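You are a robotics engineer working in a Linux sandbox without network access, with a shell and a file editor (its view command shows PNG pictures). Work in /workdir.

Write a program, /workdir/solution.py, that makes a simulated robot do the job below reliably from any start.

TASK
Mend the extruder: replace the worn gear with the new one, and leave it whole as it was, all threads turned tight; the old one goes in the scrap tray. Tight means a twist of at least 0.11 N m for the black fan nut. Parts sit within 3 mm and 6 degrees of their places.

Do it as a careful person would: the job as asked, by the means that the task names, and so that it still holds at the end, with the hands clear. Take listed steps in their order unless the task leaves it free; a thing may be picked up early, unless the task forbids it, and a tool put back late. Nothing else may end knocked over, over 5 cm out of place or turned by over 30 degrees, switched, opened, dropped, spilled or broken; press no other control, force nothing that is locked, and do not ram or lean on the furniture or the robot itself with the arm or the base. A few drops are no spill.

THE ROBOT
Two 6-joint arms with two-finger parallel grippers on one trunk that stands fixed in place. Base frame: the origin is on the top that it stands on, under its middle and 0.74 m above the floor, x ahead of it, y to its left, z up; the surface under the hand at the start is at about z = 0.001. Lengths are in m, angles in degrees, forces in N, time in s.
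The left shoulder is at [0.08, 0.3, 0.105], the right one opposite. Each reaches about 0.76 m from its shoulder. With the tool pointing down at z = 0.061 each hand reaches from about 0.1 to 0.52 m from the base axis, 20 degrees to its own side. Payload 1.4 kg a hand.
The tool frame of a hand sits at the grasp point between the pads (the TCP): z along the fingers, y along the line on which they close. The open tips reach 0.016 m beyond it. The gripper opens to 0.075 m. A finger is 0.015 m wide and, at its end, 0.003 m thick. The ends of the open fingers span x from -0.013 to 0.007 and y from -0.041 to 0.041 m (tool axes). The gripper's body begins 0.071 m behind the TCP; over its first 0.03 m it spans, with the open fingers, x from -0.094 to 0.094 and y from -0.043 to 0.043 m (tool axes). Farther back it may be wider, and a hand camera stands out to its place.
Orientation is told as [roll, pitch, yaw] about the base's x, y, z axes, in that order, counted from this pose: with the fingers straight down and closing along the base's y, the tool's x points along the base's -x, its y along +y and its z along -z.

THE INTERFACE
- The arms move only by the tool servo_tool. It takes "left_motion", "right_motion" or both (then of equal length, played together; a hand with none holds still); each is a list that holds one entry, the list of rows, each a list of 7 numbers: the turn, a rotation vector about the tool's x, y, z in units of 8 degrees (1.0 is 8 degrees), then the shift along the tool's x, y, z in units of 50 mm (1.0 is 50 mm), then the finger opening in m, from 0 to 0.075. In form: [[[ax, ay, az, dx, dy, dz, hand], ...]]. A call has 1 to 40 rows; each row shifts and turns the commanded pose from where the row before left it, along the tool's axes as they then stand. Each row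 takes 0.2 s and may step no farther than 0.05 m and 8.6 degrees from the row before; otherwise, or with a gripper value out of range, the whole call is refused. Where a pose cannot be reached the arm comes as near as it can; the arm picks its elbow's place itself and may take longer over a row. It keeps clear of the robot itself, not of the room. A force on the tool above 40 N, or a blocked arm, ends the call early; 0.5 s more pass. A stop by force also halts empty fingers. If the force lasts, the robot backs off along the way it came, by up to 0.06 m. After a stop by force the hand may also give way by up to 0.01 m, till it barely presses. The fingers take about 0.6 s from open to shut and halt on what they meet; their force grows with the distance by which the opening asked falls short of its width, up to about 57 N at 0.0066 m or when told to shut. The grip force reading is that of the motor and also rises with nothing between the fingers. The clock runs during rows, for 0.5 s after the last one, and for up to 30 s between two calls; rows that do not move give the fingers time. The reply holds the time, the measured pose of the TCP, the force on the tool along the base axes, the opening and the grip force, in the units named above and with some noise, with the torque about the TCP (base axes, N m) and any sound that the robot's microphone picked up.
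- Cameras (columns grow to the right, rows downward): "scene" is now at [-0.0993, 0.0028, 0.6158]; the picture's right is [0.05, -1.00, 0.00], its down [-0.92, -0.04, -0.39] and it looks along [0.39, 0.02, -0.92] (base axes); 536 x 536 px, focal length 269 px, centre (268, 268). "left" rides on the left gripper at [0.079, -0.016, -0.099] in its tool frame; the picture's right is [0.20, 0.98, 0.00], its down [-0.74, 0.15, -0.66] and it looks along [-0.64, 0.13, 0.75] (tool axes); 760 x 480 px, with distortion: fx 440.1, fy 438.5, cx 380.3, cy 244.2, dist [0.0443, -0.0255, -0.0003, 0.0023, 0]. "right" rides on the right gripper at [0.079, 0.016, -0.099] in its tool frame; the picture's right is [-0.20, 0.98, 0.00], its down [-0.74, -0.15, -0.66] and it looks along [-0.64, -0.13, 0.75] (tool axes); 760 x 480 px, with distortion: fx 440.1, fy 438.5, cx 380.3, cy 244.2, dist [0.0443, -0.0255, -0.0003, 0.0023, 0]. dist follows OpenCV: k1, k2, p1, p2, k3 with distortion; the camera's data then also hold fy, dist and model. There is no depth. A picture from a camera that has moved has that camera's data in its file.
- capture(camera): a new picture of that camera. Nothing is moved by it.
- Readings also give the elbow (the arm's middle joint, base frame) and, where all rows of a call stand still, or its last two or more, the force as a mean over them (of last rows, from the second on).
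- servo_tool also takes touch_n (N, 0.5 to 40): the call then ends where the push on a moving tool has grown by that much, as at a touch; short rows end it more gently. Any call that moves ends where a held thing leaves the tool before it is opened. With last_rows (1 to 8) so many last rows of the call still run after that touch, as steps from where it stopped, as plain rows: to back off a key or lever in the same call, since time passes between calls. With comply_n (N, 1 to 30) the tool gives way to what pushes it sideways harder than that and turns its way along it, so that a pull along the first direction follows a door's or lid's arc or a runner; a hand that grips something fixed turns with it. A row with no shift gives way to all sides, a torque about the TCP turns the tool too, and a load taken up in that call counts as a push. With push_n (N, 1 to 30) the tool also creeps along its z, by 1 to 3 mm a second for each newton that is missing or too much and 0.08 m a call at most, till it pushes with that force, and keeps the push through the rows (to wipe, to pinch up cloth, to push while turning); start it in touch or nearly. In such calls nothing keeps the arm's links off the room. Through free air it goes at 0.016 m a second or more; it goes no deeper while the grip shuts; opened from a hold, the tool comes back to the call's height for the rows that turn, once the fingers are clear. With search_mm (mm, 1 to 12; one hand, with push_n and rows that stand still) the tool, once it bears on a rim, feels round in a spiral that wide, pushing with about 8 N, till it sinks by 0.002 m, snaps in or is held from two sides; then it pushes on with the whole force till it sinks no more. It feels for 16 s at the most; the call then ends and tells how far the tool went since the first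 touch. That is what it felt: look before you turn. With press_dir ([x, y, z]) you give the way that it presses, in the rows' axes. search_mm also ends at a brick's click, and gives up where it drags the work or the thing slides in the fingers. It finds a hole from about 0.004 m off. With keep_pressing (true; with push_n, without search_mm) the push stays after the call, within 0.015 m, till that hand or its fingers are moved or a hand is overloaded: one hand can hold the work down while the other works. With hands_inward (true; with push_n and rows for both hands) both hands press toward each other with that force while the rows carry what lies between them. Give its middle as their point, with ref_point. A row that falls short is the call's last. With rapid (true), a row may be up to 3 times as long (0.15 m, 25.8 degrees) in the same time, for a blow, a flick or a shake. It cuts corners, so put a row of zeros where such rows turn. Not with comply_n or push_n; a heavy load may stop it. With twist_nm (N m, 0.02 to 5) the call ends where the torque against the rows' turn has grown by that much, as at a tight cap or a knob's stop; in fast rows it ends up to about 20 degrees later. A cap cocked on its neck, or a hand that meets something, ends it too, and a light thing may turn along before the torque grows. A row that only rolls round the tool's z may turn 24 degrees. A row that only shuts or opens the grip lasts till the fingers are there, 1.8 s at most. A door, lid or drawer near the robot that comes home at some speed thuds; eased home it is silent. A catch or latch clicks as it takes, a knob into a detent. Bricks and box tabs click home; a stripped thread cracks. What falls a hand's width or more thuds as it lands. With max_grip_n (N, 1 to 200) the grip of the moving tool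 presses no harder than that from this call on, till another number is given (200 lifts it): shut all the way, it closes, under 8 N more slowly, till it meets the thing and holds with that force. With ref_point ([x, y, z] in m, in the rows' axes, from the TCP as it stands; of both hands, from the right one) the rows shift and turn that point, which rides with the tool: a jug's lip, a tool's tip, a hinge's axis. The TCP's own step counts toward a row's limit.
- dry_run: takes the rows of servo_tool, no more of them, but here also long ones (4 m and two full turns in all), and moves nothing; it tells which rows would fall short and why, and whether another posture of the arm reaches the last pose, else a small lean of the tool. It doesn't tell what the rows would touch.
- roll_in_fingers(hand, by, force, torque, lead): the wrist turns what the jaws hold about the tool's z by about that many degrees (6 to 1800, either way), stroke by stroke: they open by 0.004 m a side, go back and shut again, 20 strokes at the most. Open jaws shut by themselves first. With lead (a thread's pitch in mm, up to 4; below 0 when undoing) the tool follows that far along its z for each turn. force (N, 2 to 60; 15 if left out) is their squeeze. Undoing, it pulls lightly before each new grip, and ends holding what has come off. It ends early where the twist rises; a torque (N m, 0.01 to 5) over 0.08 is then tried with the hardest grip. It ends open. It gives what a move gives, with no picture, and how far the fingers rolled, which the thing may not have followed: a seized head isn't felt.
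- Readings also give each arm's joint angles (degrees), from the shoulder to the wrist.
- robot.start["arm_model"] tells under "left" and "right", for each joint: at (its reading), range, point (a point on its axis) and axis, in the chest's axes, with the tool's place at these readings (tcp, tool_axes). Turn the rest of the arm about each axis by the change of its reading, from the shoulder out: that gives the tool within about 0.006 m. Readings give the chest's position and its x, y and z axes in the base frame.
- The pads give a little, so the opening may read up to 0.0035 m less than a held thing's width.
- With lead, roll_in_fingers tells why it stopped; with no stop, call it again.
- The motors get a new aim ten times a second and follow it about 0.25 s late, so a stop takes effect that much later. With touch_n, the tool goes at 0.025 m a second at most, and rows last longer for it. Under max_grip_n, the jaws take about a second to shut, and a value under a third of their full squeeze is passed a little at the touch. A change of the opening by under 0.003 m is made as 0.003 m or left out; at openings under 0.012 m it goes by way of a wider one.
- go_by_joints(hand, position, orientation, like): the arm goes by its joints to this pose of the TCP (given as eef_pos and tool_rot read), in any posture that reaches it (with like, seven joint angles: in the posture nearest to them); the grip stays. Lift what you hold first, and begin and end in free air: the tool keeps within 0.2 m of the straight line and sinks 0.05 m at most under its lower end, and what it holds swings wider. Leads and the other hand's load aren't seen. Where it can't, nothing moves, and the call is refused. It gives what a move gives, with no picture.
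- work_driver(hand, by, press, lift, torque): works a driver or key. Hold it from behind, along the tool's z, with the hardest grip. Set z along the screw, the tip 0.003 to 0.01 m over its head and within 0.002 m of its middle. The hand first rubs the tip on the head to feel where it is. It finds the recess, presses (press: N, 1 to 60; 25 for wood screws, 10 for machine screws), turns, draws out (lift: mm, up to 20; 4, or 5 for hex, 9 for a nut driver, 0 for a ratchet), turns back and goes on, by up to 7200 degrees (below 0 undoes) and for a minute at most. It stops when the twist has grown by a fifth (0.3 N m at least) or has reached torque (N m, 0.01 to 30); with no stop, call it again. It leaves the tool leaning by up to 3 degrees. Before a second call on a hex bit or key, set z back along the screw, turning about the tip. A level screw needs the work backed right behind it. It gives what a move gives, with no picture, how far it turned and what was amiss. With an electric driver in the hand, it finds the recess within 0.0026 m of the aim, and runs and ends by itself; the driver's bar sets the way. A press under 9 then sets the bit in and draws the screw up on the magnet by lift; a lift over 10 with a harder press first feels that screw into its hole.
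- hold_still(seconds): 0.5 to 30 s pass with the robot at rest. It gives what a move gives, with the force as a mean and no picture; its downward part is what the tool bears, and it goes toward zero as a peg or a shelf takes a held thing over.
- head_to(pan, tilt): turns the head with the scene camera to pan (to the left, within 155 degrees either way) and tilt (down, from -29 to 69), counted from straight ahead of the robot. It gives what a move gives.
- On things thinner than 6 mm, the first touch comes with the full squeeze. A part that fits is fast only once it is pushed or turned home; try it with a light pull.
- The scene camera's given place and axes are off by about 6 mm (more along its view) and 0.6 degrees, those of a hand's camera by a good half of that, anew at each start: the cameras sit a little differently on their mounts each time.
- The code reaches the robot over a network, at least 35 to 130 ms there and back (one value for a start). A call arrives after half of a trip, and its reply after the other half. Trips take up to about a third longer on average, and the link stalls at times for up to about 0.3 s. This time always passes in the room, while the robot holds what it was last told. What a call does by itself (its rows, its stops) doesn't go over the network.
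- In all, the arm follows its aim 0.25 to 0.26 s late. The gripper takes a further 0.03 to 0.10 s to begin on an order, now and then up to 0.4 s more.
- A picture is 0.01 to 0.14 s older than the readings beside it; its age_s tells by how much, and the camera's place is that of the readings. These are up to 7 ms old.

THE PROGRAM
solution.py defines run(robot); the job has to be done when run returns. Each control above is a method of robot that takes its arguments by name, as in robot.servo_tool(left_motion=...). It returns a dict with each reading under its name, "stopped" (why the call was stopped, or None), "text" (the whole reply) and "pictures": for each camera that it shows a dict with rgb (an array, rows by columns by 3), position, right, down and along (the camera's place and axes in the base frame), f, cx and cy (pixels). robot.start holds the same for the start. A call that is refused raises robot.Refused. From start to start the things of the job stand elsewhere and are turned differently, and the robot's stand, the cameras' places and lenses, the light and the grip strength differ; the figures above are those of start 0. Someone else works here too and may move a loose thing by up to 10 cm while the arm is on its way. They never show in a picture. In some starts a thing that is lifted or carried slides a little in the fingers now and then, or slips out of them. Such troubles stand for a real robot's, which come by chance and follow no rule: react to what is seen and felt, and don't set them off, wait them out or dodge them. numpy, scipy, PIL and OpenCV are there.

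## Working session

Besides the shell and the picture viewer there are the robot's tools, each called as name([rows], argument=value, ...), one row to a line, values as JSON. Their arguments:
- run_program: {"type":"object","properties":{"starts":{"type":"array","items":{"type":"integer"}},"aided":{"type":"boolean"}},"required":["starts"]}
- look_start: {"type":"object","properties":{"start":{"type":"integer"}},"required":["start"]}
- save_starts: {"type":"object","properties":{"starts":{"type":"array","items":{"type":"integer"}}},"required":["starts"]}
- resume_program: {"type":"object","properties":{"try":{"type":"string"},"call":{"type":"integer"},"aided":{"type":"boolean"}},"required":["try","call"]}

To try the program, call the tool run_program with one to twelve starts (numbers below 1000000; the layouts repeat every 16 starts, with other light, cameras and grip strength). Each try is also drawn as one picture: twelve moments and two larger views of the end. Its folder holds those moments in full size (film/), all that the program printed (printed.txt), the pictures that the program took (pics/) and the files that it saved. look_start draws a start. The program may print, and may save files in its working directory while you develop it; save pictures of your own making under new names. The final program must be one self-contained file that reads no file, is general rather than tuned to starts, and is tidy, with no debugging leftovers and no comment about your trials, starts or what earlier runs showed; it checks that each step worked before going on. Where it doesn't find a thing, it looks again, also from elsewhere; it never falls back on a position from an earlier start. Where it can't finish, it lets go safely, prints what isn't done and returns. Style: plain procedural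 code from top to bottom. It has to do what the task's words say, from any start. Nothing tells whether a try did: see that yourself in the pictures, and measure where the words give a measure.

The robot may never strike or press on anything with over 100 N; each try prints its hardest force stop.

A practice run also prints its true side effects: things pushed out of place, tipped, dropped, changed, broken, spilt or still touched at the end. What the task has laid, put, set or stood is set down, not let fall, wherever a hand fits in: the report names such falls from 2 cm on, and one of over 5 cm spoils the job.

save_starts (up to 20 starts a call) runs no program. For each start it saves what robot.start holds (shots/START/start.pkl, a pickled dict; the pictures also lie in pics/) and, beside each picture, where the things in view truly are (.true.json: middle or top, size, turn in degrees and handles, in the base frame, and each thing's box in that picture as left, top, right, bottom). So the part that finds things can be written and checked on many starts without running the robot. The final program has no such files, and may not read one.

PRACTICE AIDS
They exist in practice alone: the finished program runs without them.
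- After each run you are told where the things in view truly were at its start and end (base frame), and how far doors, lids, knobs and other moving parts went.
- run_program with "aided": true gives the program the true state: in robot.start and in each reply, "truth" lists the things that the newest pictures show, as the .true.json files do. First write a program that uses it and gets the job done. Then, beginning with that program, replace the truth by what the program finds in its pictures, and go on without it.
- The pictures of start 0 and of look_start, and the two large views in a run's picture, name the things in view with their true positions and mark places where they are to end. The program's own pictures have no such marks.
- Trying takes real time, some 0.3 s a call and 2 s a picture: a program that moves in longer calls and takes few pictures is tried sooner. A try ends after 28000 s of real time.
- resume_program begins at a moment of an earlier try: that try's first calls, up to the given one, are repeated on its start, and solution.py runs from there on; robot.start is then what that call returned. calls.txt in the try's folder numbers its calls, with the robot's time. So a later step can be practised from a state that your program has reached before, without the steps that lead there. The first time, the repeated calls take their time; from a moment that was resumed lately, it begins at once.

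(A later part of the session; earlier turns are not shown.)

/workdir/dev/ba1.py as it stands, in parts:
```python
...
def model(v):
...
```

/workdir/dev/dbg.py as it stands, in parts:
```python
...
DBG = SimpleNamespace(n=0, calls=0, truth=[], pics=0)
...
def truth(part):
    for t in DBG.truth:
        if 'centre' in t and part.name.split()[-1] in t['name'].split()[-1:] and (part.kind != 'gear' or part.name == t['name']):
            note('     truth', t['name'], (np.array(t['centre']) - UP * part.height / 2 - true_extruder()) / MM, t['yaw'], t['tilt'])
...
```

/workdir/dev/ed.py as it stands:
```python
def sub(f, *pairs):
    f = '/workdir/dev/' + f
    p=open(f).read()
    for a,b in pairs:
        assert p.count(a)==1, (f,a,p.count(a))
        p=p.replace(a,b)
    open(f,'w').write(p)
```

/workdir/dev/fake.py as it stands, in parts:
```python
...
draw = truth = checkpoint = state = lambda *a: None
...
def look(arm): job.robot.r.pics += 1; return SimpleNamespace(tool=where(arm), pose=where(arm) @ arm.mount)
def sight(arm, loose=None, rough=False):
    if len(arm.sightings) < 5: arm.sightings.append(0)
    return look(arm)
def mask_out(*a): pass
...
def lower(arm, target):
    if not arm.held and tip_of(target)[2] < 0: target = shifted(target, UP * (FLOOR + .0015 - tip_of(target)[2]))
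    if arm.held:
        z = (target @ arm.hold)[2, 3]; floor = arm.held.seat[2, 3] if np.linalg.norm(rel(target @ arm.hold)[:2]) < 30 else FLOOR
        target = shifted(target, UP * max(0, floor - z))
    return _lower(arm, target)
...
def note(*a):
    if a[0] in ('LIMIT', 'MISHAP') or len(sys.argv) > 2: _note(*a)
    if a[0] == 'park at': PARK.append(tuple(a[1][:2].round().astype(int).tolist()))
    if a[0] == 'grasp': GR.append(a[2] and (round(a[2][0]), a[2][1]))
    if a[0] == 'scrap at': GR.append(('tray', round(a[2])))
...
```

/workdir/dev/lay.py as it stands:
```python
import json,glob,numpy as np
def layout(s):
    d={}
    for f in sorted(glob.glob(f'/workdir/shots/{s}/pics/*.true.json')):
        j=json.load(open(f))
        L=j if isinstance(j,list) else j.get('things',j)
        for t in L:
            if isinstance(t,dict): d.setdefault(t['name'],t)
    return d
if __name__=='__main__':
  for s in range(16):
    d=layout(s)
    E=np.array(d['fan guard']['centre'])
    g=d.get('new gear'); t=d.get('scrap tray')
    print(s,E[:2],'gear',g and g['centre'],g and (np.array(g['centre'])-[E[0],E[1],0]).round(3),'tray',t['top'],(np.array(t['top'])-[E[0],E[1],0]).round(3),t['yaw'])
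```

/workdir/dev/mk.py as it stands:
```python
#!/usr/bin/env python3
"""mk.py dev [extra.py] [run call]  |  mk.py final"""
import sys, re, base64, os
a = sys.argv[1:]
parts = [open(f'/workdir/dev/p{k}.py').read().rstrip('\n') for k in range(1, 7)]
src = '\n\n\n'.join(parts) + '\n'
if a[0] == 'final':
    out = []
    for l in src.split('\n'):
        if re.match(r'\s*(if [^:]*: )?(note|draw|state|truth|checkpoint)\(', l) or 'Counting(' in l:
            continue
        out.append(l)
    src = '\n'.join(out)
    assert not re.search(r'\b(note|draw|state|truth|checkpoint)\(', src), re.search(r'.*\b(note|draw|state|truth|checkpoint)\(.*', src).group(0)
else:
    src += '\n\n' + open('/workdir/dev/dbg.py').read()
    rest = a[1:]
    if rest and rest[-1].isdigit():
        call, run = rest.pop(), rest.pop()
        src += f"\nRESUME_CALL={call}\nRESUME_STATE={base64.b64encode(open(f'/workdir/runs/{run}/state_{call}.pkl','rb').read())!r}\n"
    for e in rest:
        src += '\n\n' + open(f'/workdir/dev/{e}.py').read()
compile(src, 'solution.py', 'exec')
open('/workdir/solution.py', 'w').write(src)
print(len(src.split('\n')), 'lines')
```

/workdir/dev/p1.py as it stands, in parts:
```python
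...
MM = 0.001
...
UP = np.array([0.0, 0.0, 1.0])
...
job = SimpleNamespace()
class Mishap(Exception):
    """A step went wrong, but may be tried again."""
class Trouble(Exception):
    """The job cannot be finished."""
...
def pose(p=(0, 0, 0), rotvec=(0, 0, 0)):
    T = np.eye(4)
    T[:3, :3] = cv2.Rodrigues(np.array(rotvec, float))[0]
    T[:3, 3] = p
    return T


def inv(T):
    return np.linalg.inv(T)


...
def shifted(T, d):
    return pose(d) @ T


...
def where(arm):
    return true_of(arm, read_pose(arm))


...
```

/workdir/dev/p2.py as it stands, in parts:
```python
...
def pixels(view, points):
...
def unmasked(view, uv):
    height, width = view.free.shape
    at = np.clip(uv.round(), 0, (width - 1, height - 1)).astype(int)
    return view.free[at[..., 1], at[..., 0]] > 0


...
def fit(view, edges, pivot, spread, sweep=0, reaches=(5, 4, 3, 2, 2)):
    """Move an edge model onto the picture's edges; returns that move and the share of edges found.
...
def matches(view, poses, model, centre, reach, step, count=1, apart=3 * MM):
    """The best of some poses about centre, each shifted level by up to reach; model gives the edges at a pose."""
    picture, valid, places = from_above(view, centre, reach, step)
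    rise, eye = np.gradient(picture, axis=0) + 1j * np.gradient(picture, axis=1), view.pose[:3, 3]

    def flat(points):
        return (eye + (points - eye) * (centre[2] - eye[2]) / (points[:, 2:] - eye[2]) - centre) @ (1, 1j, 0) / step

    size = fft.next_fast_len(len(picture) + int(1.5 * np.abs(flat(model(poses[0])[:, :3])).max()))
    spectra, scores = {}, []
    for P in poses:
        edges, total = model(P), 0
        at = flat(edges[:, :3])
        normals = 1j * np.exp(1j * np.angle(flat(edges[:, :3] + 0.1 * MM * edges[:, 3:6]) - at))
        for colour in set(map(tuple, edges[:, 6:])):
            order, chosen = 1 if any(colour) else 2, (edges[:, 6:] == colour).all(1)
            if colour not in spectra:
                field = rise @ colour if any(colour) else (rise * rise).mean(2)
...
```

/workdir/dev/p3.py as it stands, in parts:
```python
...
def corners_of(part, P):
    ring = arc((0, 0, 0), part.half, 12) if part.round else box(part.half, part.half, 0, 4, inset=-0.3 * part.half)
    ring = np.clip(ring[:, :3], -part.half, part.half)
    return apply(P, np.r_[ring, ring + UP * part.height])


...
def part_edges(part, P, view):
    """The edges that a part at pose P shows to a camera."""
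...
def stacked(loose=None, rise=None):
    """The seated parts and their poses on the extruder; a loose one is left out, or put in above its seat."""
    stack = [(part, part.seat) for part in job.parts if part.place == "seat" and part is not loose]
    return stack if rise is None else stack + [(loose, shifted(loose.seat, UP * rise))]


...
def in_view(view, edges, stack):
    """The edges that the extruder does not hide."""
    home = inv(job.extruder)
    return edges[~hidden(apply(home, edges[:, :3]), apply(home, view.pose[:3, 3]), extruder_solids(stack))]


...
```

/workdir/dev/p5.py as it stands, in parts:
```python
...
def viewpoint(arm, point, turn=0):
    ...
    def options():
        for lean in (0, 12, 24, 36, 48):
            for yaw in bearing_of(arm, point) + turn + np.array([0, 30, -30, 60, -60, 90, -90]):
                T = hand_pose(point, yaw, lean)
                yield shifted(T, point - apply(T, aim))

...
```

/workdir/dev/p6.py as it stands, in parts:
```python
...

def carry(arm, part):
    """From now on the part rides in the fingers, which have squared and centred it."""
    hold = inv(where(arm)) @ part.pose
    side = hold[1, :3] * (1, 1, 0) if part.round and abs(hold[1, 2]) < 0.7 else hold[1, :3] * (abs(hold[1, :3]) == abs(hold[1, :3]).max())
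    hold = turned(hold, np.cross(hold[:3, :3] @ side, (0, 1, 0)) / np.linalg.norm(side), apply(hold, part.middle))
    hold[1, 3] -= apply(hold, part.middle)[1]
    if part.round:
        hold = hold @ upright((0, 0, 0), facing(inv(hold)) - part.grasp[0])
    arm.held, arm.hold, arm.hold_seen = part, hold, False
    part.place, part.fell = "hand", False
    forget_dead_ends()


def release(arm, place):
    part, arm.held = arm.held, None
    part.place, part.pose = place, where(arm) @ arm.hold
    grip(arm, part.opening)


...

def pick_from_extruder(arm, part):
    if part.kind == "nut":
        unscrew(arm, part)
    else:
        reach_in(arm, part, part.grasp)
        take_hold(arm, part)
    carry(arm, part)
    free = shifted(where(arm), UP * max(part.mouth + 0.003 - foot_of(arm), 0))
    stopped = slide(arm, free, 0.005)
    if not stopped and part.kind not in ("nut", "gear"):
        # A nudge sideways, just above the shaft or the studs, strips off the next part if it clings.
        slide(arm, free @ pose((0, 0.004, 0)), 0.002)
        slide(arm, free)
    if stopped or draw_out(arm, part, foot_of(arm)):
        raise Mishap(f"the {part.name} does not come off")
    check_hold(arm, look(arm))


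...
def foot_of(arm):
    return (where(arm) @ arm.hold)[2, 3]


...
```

```bash
cd /workdir; sed -n '7,16p;57,100p' /tmp/s84.txt; echo ...; sed -n '160,200p' /tmp/s84.txt; echo ...; grep -n "near nut" /tmp/s84.txt | tail -40; echo ==92; sed -n '45,100p' /tmp/s92.txt
```

```text
[133 275] SLIP near nut [  0.59 -59.06 131.24]
[137 279] MISHAP the near nut slipped out of the fingers
[143 286]      truth black fan nut [-175.  -183.5    2. ] -13.0 45
[143 286]   SPOT near nut [  70.56 -143.87    1.18] tilt 90.0 0.784
[151 301]   SPOT near nut [-34.62  21.75   7.58] tilt 49.253 0.664
[155 309]   SPOT near nut [ 123.15 -256.43   -0.58] tilt 90.0 0.638
[176 368]   SPOT near nut [  34.64 -357.96    0.81] tilt 34.164 0.668
[192 419] DONE near nut table
[299 645]      truth black fan nut [ 16.  -16.5 132. ] 22.0 0
[300 650] SLIP far nut [ 40.44 -61.15 131.27]
[493 1007] SLIP worn gear [  2.45  -0.45 115.81]
[497 1012] MISHAP the worn gear slipped out of the fingers
[501 1016]      truth worn gear [183.   16.5   5. ] -39.0 48
[520 1057]   SPOT worn gear [177.84  11.1    0.85] tilt 90.0 0.62
[522 1060]   SPOT worn gear [178.85  11.9   -0.33] tilt 49.431 0.662
[540 1122]   SPOT worn gear [193.35 200.66   0.33] tilt 90.0 0.66
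[561 1204] PICK right worn gear table tilt 49.431 hand 40.406 -34.0
[564 1212] MISHAP the worn gear is not where it was
[576 1232]   SPOT worn gear [178.86   9.72   0.95] tilt 90.0 0.68
[582 1247]   SPOT worn gear [208.18 200.2   -0.46] tilt 90.0 0.64
[593 1276]   SPOT worn gear [-34.91  -1.66   7.38] tilt 0.0 0.608
[624 1377] PICK right worn gear table tilt 90.0 hand 120.249 34.0
[626 1383]   SPOT worn gear [184.67  23.81   1.47] tilt 0.0 0.623
[627 1385] PICK right worn gear table tilt 0.0 hand 25.452 -40.0
[629 1392] MISHAP the worn gear is not where it was
[639 1410]   SPOT worn gear [180.91  11.54  -0.26] tilt 41.566 0.627
[641 1413]   SPOT worn gear [177.01   8.17   0.47] tilt 35.861 0.62
[647 1427]   SPOT worn gear [188.64 192.31   0.91] tilt 29.408 0.72
[686 1550] SWITCH left
[704 1596] PICK left worn gear table tilt 29.408 hand 20.951 -34.0
[706 1601] MISHAP the worn gear is not where it was
[718 1622]   SPOT worn gear [197.73  16.71   0.76] tilt 90.0 0.65
[724 1632]   SPOT worn gear [-36.62  12.74   7.3 ] tilt 90.0 0.7
[728 1642]   SPOT worn gear [ 29.06 -37.97   7.04] tilt 90.0 0.61
[739 1677]   SPOT worn gear [  1.28 -46.75   7.02] tilt 43.689 0.752
[751 1714] NOWAY [ 0.21 -0.14  0.12] -72 -12 [ 0.32 -0.29  0.04] -30 -48
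[754 1728]   SPOT worn gear [-179.18 -181.76    1.52] tilt 90.0 0.68
[760 1741] SWITCH right
[764 1762] PICK right worn gear table tilt 43.689 hand -131.948 34.0
[766 1769] MISHAP the worn gear is not where it was
[778 1796]   SPOT worn gear [-35.09  -0.81   7.32] tilt 0.0 0.622
[782 1806]   SPOT worn gear [177.73   8.61   0.44] tilt 36.927 0.62
[788 1818]   SPOT worn gear [179.03  11.44   0.42] tilt 49.201 0.65
[821 1924] DRAG right worn gear [-24.15   6.47   0.  ]
[825 1943] MISHAP the fingers cannot get at the worn gear
[831 1952]      truth worn gear [183.   20.5   5. ] -38.0 57
[843 1976]   SPOT worn gear [187.15 192.27   0.7 ] tilt 29.284 0.62
[852 2002]   SPOT worn gear [-10.36 -50.72   7.05] tilt 90.0 0.62
[883 2101] SWITCH left
[888 2120] PICK left worn gear table tilt 29.284 hand 21.814 -34.0
[890 2128] MISHAP the worn gear is not where it was
[908 2159]   SPOT worn gear [-36.68  13.26   7.98] tilt 90.0 0.7
[912 2169]   SPOT worn gear [ 28.61 -35.74   7.42] tilt 38.256 0.65
[923 2204]   SPOT worn gear [  0.08 -48.1    6.75] tilt 44.269 0.71
...
[1405 3527]   SPOT worn gear [-174.55 -181.61   -1.37] tilt 46.138 0.662
[1406 3528] PICK right worn gear table tilt 46.138 hand 4.603 34.0
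[1408 3529]   SPOT worn gear [-174.51 -181.82   -2.51] tilt 47.113 0.719
[1424 3557]   SPOT worn gear [  46.49 -211.14    0.58] tilt 90.0 0.86
[1424 3557] DONE worn gear tray
[1425 3559] PICK right new gear table tilt 0.0 hand -51.079 -32.0
[1427 3564]   SPOT new gear [-63.67 -21.34   2.05] tilt 0.0 1.055
[1433 3572]   SPOT new gear [-67.37 -19.85   4.47] tilt 0.0 1.151
[1439 3578]      truth new gear [-66.  -23.5  12. ] -92.0 1
[1441 3584]      truth new gear [ 20.  -99.5  27. ] -63.0 1
[1447 3591]   SPOT new gear [  20.75 -100.15    1.14] tilt 0.0 1.163
[1447 3591]      truth new gear [  23.  -101.5    2. ] -63.0 0
[1448 3592] PICK right new gear table tilt 0.0 hand 0.0 0.0
[1450 3594]   SPOT new gear [  22.08 -101.27    1.13] tilt 0.0 1.146
[1456 3602]   SPOT new gear [  21.1  -100.25    1.73] tilt 0.0 1.134
[1461 3607]      truth new gear [  23.  -101.5   13. ] -63.0 0
[1462 3613] SLIP new gear [ 38.79  54.31 127.6 ]
[1466 3618] MISHAP the new gear slipped out of the fingers
[1472 3628]      truth new gear [160.   86.5   2. ] 11.0 0
[1472 3628]   SPOT new gear [159.6   87.27  -0.34] tilt 0.0 0.951
[1473 3631] PICK right new gear table tilt 0.0 hand 25.257 -24.0
[1476 3635]   SPOT new gear [160.08  89.28   0.3 ] tilt 0.0 1.055
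[1480 3640]   SPOT new gear [156.18  85.94   3.73] tilt 0.0 1.163
[1485 3648] MISHAP the fingers missed the new gear
[1488 3652] PICK right new gear table tilt 0.0 hand 50.61 -32.0
[1490 3654]   SPOT new gear [161.68  88.62   3.71] tilt 0.0 1.163
[1490 3654]      truth new gear [163.   90.5   2. ] 7.0 0
[1496 3662]   SPOT new gear [160.08  92.21   2.51] tilt 0.0 1.151
[1502 3669]      truth new gear [162.   91.5  11. ] 22.0 0
[1504 3674]      truth new gear [ 23.  -98.5  24. ] -37.0 1
[1510 3681]   SPOT new gear [  20.84 -100.03    2.21] tilt 0.0 1.188
[1510 3681]      truth new gear [  24.  -100.5    2. ] -37.0 0
[1511 3683] PICK right new gear table tilt 0.0 hand -0.0 0.0
[1513 3685]   SPOT new gear [  22.67 -100.24    2.2 ] tilt 0.0 1.161
[1518 3692]   SPOT new gear [ 22.84 -99.19   1.54] tilt 0.0 1.161
[1523 3697]      truth new gear [  25.  -100.5   11. ] -37.0 0
[1525 3704]      truth new gear [ -1.   -2.5 132. ] -122.0 4
[1530 3710]      truth new gear [-0.   0.5 87. ] -122.0 0
[1542 3744]      truth new gear [-0.  -0.5 55. ] -123.0 0
[1542 3744] DONE new gear seat
[1543 3746] PICK right bearing table tilt 0.0 hand 25.0 -0.0
...
308:[2537 5971]   SPOT near nut [   2.48 -299.7     0.02] tilt 90.0 0.629
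309:[2553 6003]   SPOT near nut [  41.71 -309.3     1.69] tilt 180.0 0.621
310:[2557 6014]   SPOT near nut [-33.43 -24.32   7.55] tilt 90.0 0.72
312:[2588 6092] PICK left near nut table tilt 90.0 hand -97.348 40.0
313:[2591 6106] MISHAP the near nut is not where it was
316:[2628 6206]   SPOT near nut [ 117.14 -301.67    1.06] tilt 0.0 0.667
317:[2630 6212]   SPOT near nut [-120.06 -285.29   -0.24] tilt 90.0 0.618
320:[2650 6290] PICK right near nut table tilt 0.0 hand -0.0 -12.0
321:[2652 6294] MISHAP the near nut is not where it was
322:[2668 6321]   SPOT near nut [ 110.72 -252.72    0.39] tilt 90.0 0.629
323:[2673 6336]   SPOT near nut [  34.17 -212.29    1.25] tilt 30.457 0.647
324:[2707 6411] PICK right near nut tray tilt 30.457 hand 19.447 -0.0
325:[2709 6420] MISHAP the near nut is not where it was
326:[2715 6428]   SPOT near nut [ 109.61 -254.89    0.14] tilt 90.0 0.613
327:[2723 6442]   SPOT near nut [  53.41 -308.46   -0.07] tilt 0.0 0.618
328:[2764 6542] PICK right near nut table tilt 0.0 hand -0.0 -12.0
329:[2767 6553] MISHAP the near nut is not where it was
330:[2781 6578]   SPOT near nut [  69.45 -311.59    1.04] tilt 90.0 0.625
331:[2804 6638]   SPOT near nut [-269.64   75.3     1.2 ] tilt 90.0 0.625
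332:[2812 6653]   SPOT near nut [-123.41  188.64    1.16] tilt 90.0 0.629
333:[2821 6675] PICK right near nut table tilt 90.0 hand 107.412 40.0
334:[2823 6682] MISHAP the near nut is not where it was
335:[2834 6704]   SPOT near nut [-123.38  225.74    1.  ] tilt 90.0 0.632
336:[2877 6812]   SPOT near nut [ 125.13 -304.95    0.23] tilt 90.0 0.67
337:[2878 6814] PICK right near nut table tilt 90.0 hand -85.793 -34.0
338:[2880 6820] MISHAP the near nut is not where it was
339:[2894 6848]   SPOT near nut [ 130.09 -307.49    0.43] tilt 90.0 0.625
340:[2934 6936] PICK right near nut table tilt 90.0 hand -81.428 40.0
341:[2937 6948] MISHAP the near nut is not where it was
342:[3027 7153]   SPOT near nut [-310.57   42.25    1.29] tilt 35.024 0.646
343:[3043 7185] MISHAP the fingers cannot get at the near nut
344:[3113 7381]   SPOT near nut [-116.38  222.58    0.53] tilt 90.0 0.629
345:[3152 7508] PICK right near nut table tilt 90.0 hand 15.699 -24.0
346:[3155 7520] MISHAP the near nut is not where it was
347:[3165 7536]   SPOT near nut [-123.96  226.67    0.61] tilt 90.0 0.605
348:[3210 7647] PICK right near nut table tilt 90.0 hand -52.834 -40.0
349:[3213 7658] MISHAP the near nut is not where it was
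350:[3268 7796]   SPOT near nut [ 114.84 -305.89    0.24] tilt 90.0 0.667
351:[3269 7798] PICK right near nut table tilt 90.0 hand 93.908 34.0
352:[3271 7803] MISHAP the near nut is not where it was
==92
[376 703] SLIP bearing [ 36.71 -47.94 134.81]
[380 707] MISHAP the bearing slipped out of the fingers
[386 718]      truth shaft bearing [ 44.  -77.5   6. ] -103.0 56
[386 718]   SPOT bearing [ 47.3  -74.5    0.92] tilt 39.755 0.814
[386 718] DONE bearing table
[389 724]      truth worn gear [-0.   0.5 55. ] -91.0 0
[401 741]      truth worn gear [ -1.   -1.5 132. ] -90.0 4
[405 747]      truth worn gear [-156.  -119.5   21. ] -114.0 1
[411 754]   SPOT worn gear [-156.93 -123.17   11.14] tilt 0.0 1.147
[411 754]      truth worn gear [-158.  -119.5    5. ] -114.0 1
[411 754] DONE worn gear tray
[412 755] PICK left new gear table tilt 0.0 hand 50.145 -6.0
[414 759]   SPOT new gear [ -9.29 -98.23   1.47] tilt 0.0 1.027
[420 767]   SPOT new gear [-12.71 -99.3    5.29] tilt 0.0 1.123
[426 773]      truth new gear [-13.  -96.5  12. ] 85.0 0
[428 779]      truth new gear [ -2.   -0.5 132. ] 74.0 4
[433 785]      truth new gear [-0.   1.5 86. ] 74.0 0
[444 801]      truth new gear [-0.  -0.5 55. ] 74.0 0
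[444 801] DONE new gear seat
[444 801] SWITCH right
[461 841] PICK right bearing table tilt 39.755 hand 87.845 -24.0
[463 847]   SPOT bearing [ 42.96 -72.99   0.93] tilt 41.355 0.642
[464 851] PICK right bearing table tilt 41.355 hand 102.373 -34.0
[466 853] MISHAP the bearing is not where it was
[472 866]   SPOT bearing [ 46.99 -75.51  -0.36] tilt 54.677 0.865
[472 866] DRAG left bearing [-17.68 -17.68   0.  ]
[472 866] SWITCH left
[481 900] MISHAP the fingers cannot get at the bearing
[487 909]      truth shaft bearing [ 49.  -79.5   2. ] -93.0 0
[493 927]   SPOT bearing [ 48.02 -83.56   0.76] tilt 90.0 0.75
[503 950]   SPOT bearing [ 79.3  102.87   0.83] tilt 90.0 0.736
[505 956]   SPOT bearing [ -83.6  -255.85    0.46] tilt 43.49 0.778
[519 1002]   SPOT bearing [-293.52  -29.6     0.59] tilt 42.967 0.846
[519 1002] MISHAP the fingers cannot get at the bearing
[524 1014]   SPOT bearing [-350.3     5.64    0.63] tilt 41.041 0.687
[530 1030]   SPOT bearing [-294.23  -26.83    0.28] tilt 42.957 0.778
[538 1045]   SPOT bearing [  30.45 -346.88    1.03] tilt 31.998 0.619
[552 1092]   SPOT bearing [  23.69 -347.31    0.41] tilt 45.299 0.687
[559 1122]   SPOT bearing [ 46.81 -82.22   0.  ] tilt 0.0 0.952
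[560 1126] PICK left bearing table tilt 0.0 hand 50.567 -24.0
[562 1133] MISHAP the bearing is not where it was
[584 1186]   SPOT bearing [  31.18 -348.3     1.34] tilt 31.749 0.687
[586 1192]   SPOT bearing [ 81.24 106.57   1.03] tilt 90.0 0.691
[603 1243]   SPOT bearing [-295.72  -26.27    0.51] tilt 42.929 0.801
[603 1243] MISHAP the fingers cannot get at the bearing
[608 1257]   SPOT bearing [-348.86    4.82    0.53] tilt 40.377 0.687
[614 1273]   SPOT bearing [-316.68   -5.62    0.55] tilt 44.333 0.755
[618 1281]   SPOT bearing [-89.44 -95.02   0.98] tilt 90.0 0.614
[622 1288]   SPOT bearing [  30.23 -348.7     0.62] tilt 32.099 0.71
[629 1319]   SPOT bearing [143.12  46.55  -0.24] tilt 90.0 0.857
[630 1321] PICK left bearing table tilt 90.0 hand -57.919 -40.0
[632 1328] MISHAP the bearing is not where it was
[638 1339]   SPOT bearing [98.24 91.82  1.08] tilt 90.0 0.691
[648 1357]   SPOT bearing [ 80.5  124.41   1.08] tilt 90.0 0.75
[660 1394]   SPOT bearing [-55.56 180.12   1.26] tilt 32.385 0.642
[664 1412]   SPOT bearing [188.52 219.3    0.85] tilt 38.669 0.778
```

```bash
cd /workdir/dev; cat ed.py; cat > _e.py <<'E'
from ed import sub
sub('p2.py', ("""    size = fft.next_fast_len(len(picture) + int(1.5 * np.abs(flat(model(poses[0])[:, :3])).max()))
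""", """    size = fft.next_fast_len(len(picture) + int(min(1.5 * np.abs(flat(model(poses[0])[:, :3])).max(), 250)))
"""))
sub('p5.py', ("for lean in (0, 12, 24, 36, 48):", "for lean in (0, 12, 24, 34):"))
sub('p6.py', ('''def pick_from_extruder(arm, part):
''', '''def clings(arm, below):
    """Try to strip the next part off the held one with a nudge sideways; says whether it still hangs on."""
    here = where(arm)
    slide(arm, here @ pose((0, NUDGE, 0)), 0.002)
    slide(arm, shifted(here, UP * 0.004), 0.004)
    view = sight(arm, below) or look(arm)
    held, shares = view.tool @ arm.hold, []
    mask_out(view, corners_of(arm.held, held), 2)
    for P in (job.extruder @ below.seat, held @ inv(arm.held.seat) @ below.seat):
        edges = in_view(view, part_edges(below, P, view), stacked(below))
        edges = edges[unmasked(view, pixels(view, edges[:, :3]))]
        shares.append(fit(view, edges, P, (0.5, 0.5, 1, 0, 0, 0), 0, (3, 2, 2))[1])
        draw(view, edges, 'cling')
    note('CLING?', below.name, np.array(shares), shares[1] > max(shares[0], 0.6)); truth(below)
    return shares[1] > max(shares[0], 0.6)


def pick_from_extruder(arm, part):
'''), ('''    carry(arm, part)
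    free = shifted(where(arm), UP * max(part.mouth + 0.003 - foot_of(arm), 0))
    stopped = slide(arm, free, 0.005)
    if not stopped and part.kind not in ("nut", "gear"):
        # A nudge sideways, just above the shaft or the studs, strips off the next part if it clings.
        slide(arm, free @ pose((0, 0.004, 0)), 0.002)
        slide(arm, free)
    if stopped or''', '''    carry(arm, part)
    start = where(arm)
    stopped = slide(arm, shifted(start, UP * max(part.mouth + 0.003 - foot_of(arm), 0)), 0.005)
    below = [other for other, _ in stacked() if other.mouth == part.mouth and part.kind != "nut"]
    if below and not stopped and clings(arm, below[-1]):
        lower(arm, shifted(start, -UP * MM))
        release(arm, "threaded")
        raise Mishap(f"the {below[-1].name} clings to the {part.name}")
    if stopped or'''))
sub('p6.py', ("NUDGE, 0))", "0.004, 0))"))
E
python3 _e.py; cat > e16.py <<'E'
# experiment: lift the bearing several times without the nudge, to see the cling check at work
_clings = clings
DBG.lifts = 0
def clings(arm, below):
    global slide
    if below.kind != 'gear' or DBG.lifts >= 4: return _clings(arm, below)
    _slide = slide
    def slide(arm, T, pace=0.006, **o): return None if pace == 0.002 else _slide(arm, T, pace, **o)
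    try: r = _clings(arm, below)
    finally: slide = _slide
    DBG.lifts += 1
    return True
E
cat > e17.py <<'E'
# dev limit on a try's length
_search = search
def search(part):
    if job.reply['time_s'] > 3200: raise Trouble('dev time limit')
    _search(part)
E
timeout 550 python3 fake.py "(0,4)" 2>&1 | tail -8
```

```text
def sub(f, *pairs):
    f = '/workdir/dev/' + f
    p=open(f).read()
    for a,b in pairs:
        assert p.count(a)==1, (f,a,p.count(a))
        p=p.replace(a,b)
    open(f,'w').write(p)
                                 ~~~~~~^^^^^^^^^^^^^^^^
  File "p6.py", line 252, in clings
    edges = edges[unmasked(view, pixels(view, edges[:, :3]))]
                                 ~~~~~~^^^^^^^^^^^^^^^^^^^^
  File "p2.py", line 26, in pixels
    k1, k2, p1, p2, k3 = view.dist
                         ^^^^^^^^^
AttributeError: 'types.SimpleNamespace' object has no attribute 'dist'
```

```bash
cd /workdir/dev; grep -n "check_hold\|^def \|off\.\w* *=" fake.py | head -40
```

```text
35:def bring(part, goal):
37:def survey():
41:def find_mount(arm):
44:def look(arm): job.robot.r.pics += 1; return SimpleNamespace(tool=where(arm), pose=where(arm) @ arm.mount)
45:def sight(arm, loose=None, rough=False):
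48:def mask_out(*a): pass
49:def find_tray(*a): return job.tray
50:def check_hold(arm, view): arm.hold_seen = True
51:def spot(part, view, centre, reach, ruled_out=()):
55:def spot_threaded(part, view):
58:def unscrew(arm, part):
61:def screw_on(arm, part):
64:def ring_colour(*a): return np.array([200, 50, 50])
65:def lower(arm, target):
72:def note(*a):
```

```bash
cd /workdir/dev; sed -i 's/^def mask_out(\*a): pass/def mask_out(*a): pass\ndef clings(*a): return False/' fake.py; timeout 550 python3 fake.py "(0,4)" 2>&1 | tail -8; cd ..; python3 dev/mk.py dev e16 e17
```

```text
   [(-55, 0), (-55, 0), (-50, 0), (0, 6), (0, 6), (0, 6), (0, 6), (5, 6), (5, 6), ('tray', 0)]
   [(0, 130), (50, 150), (-60, 110), (90, 190), (10, 190), (-70, -100), (-90, -20)]
The extruder is mended.
4
   right
   sim 543s cpu 17s calls 259 pics 90 slack 2.7
   [(-55, 0), (-55, 0), (-50, 0), (0, 6), (0, 6), (0, 6), (0, 6), (108, 6), (108, 6), ('tray', 0)]
   [(10, -110), (50, -110), (-50, -120), (100, -80), (-80, 100), (-70, -190), (-90, 10), (-90, 50)]
2024 lines
```

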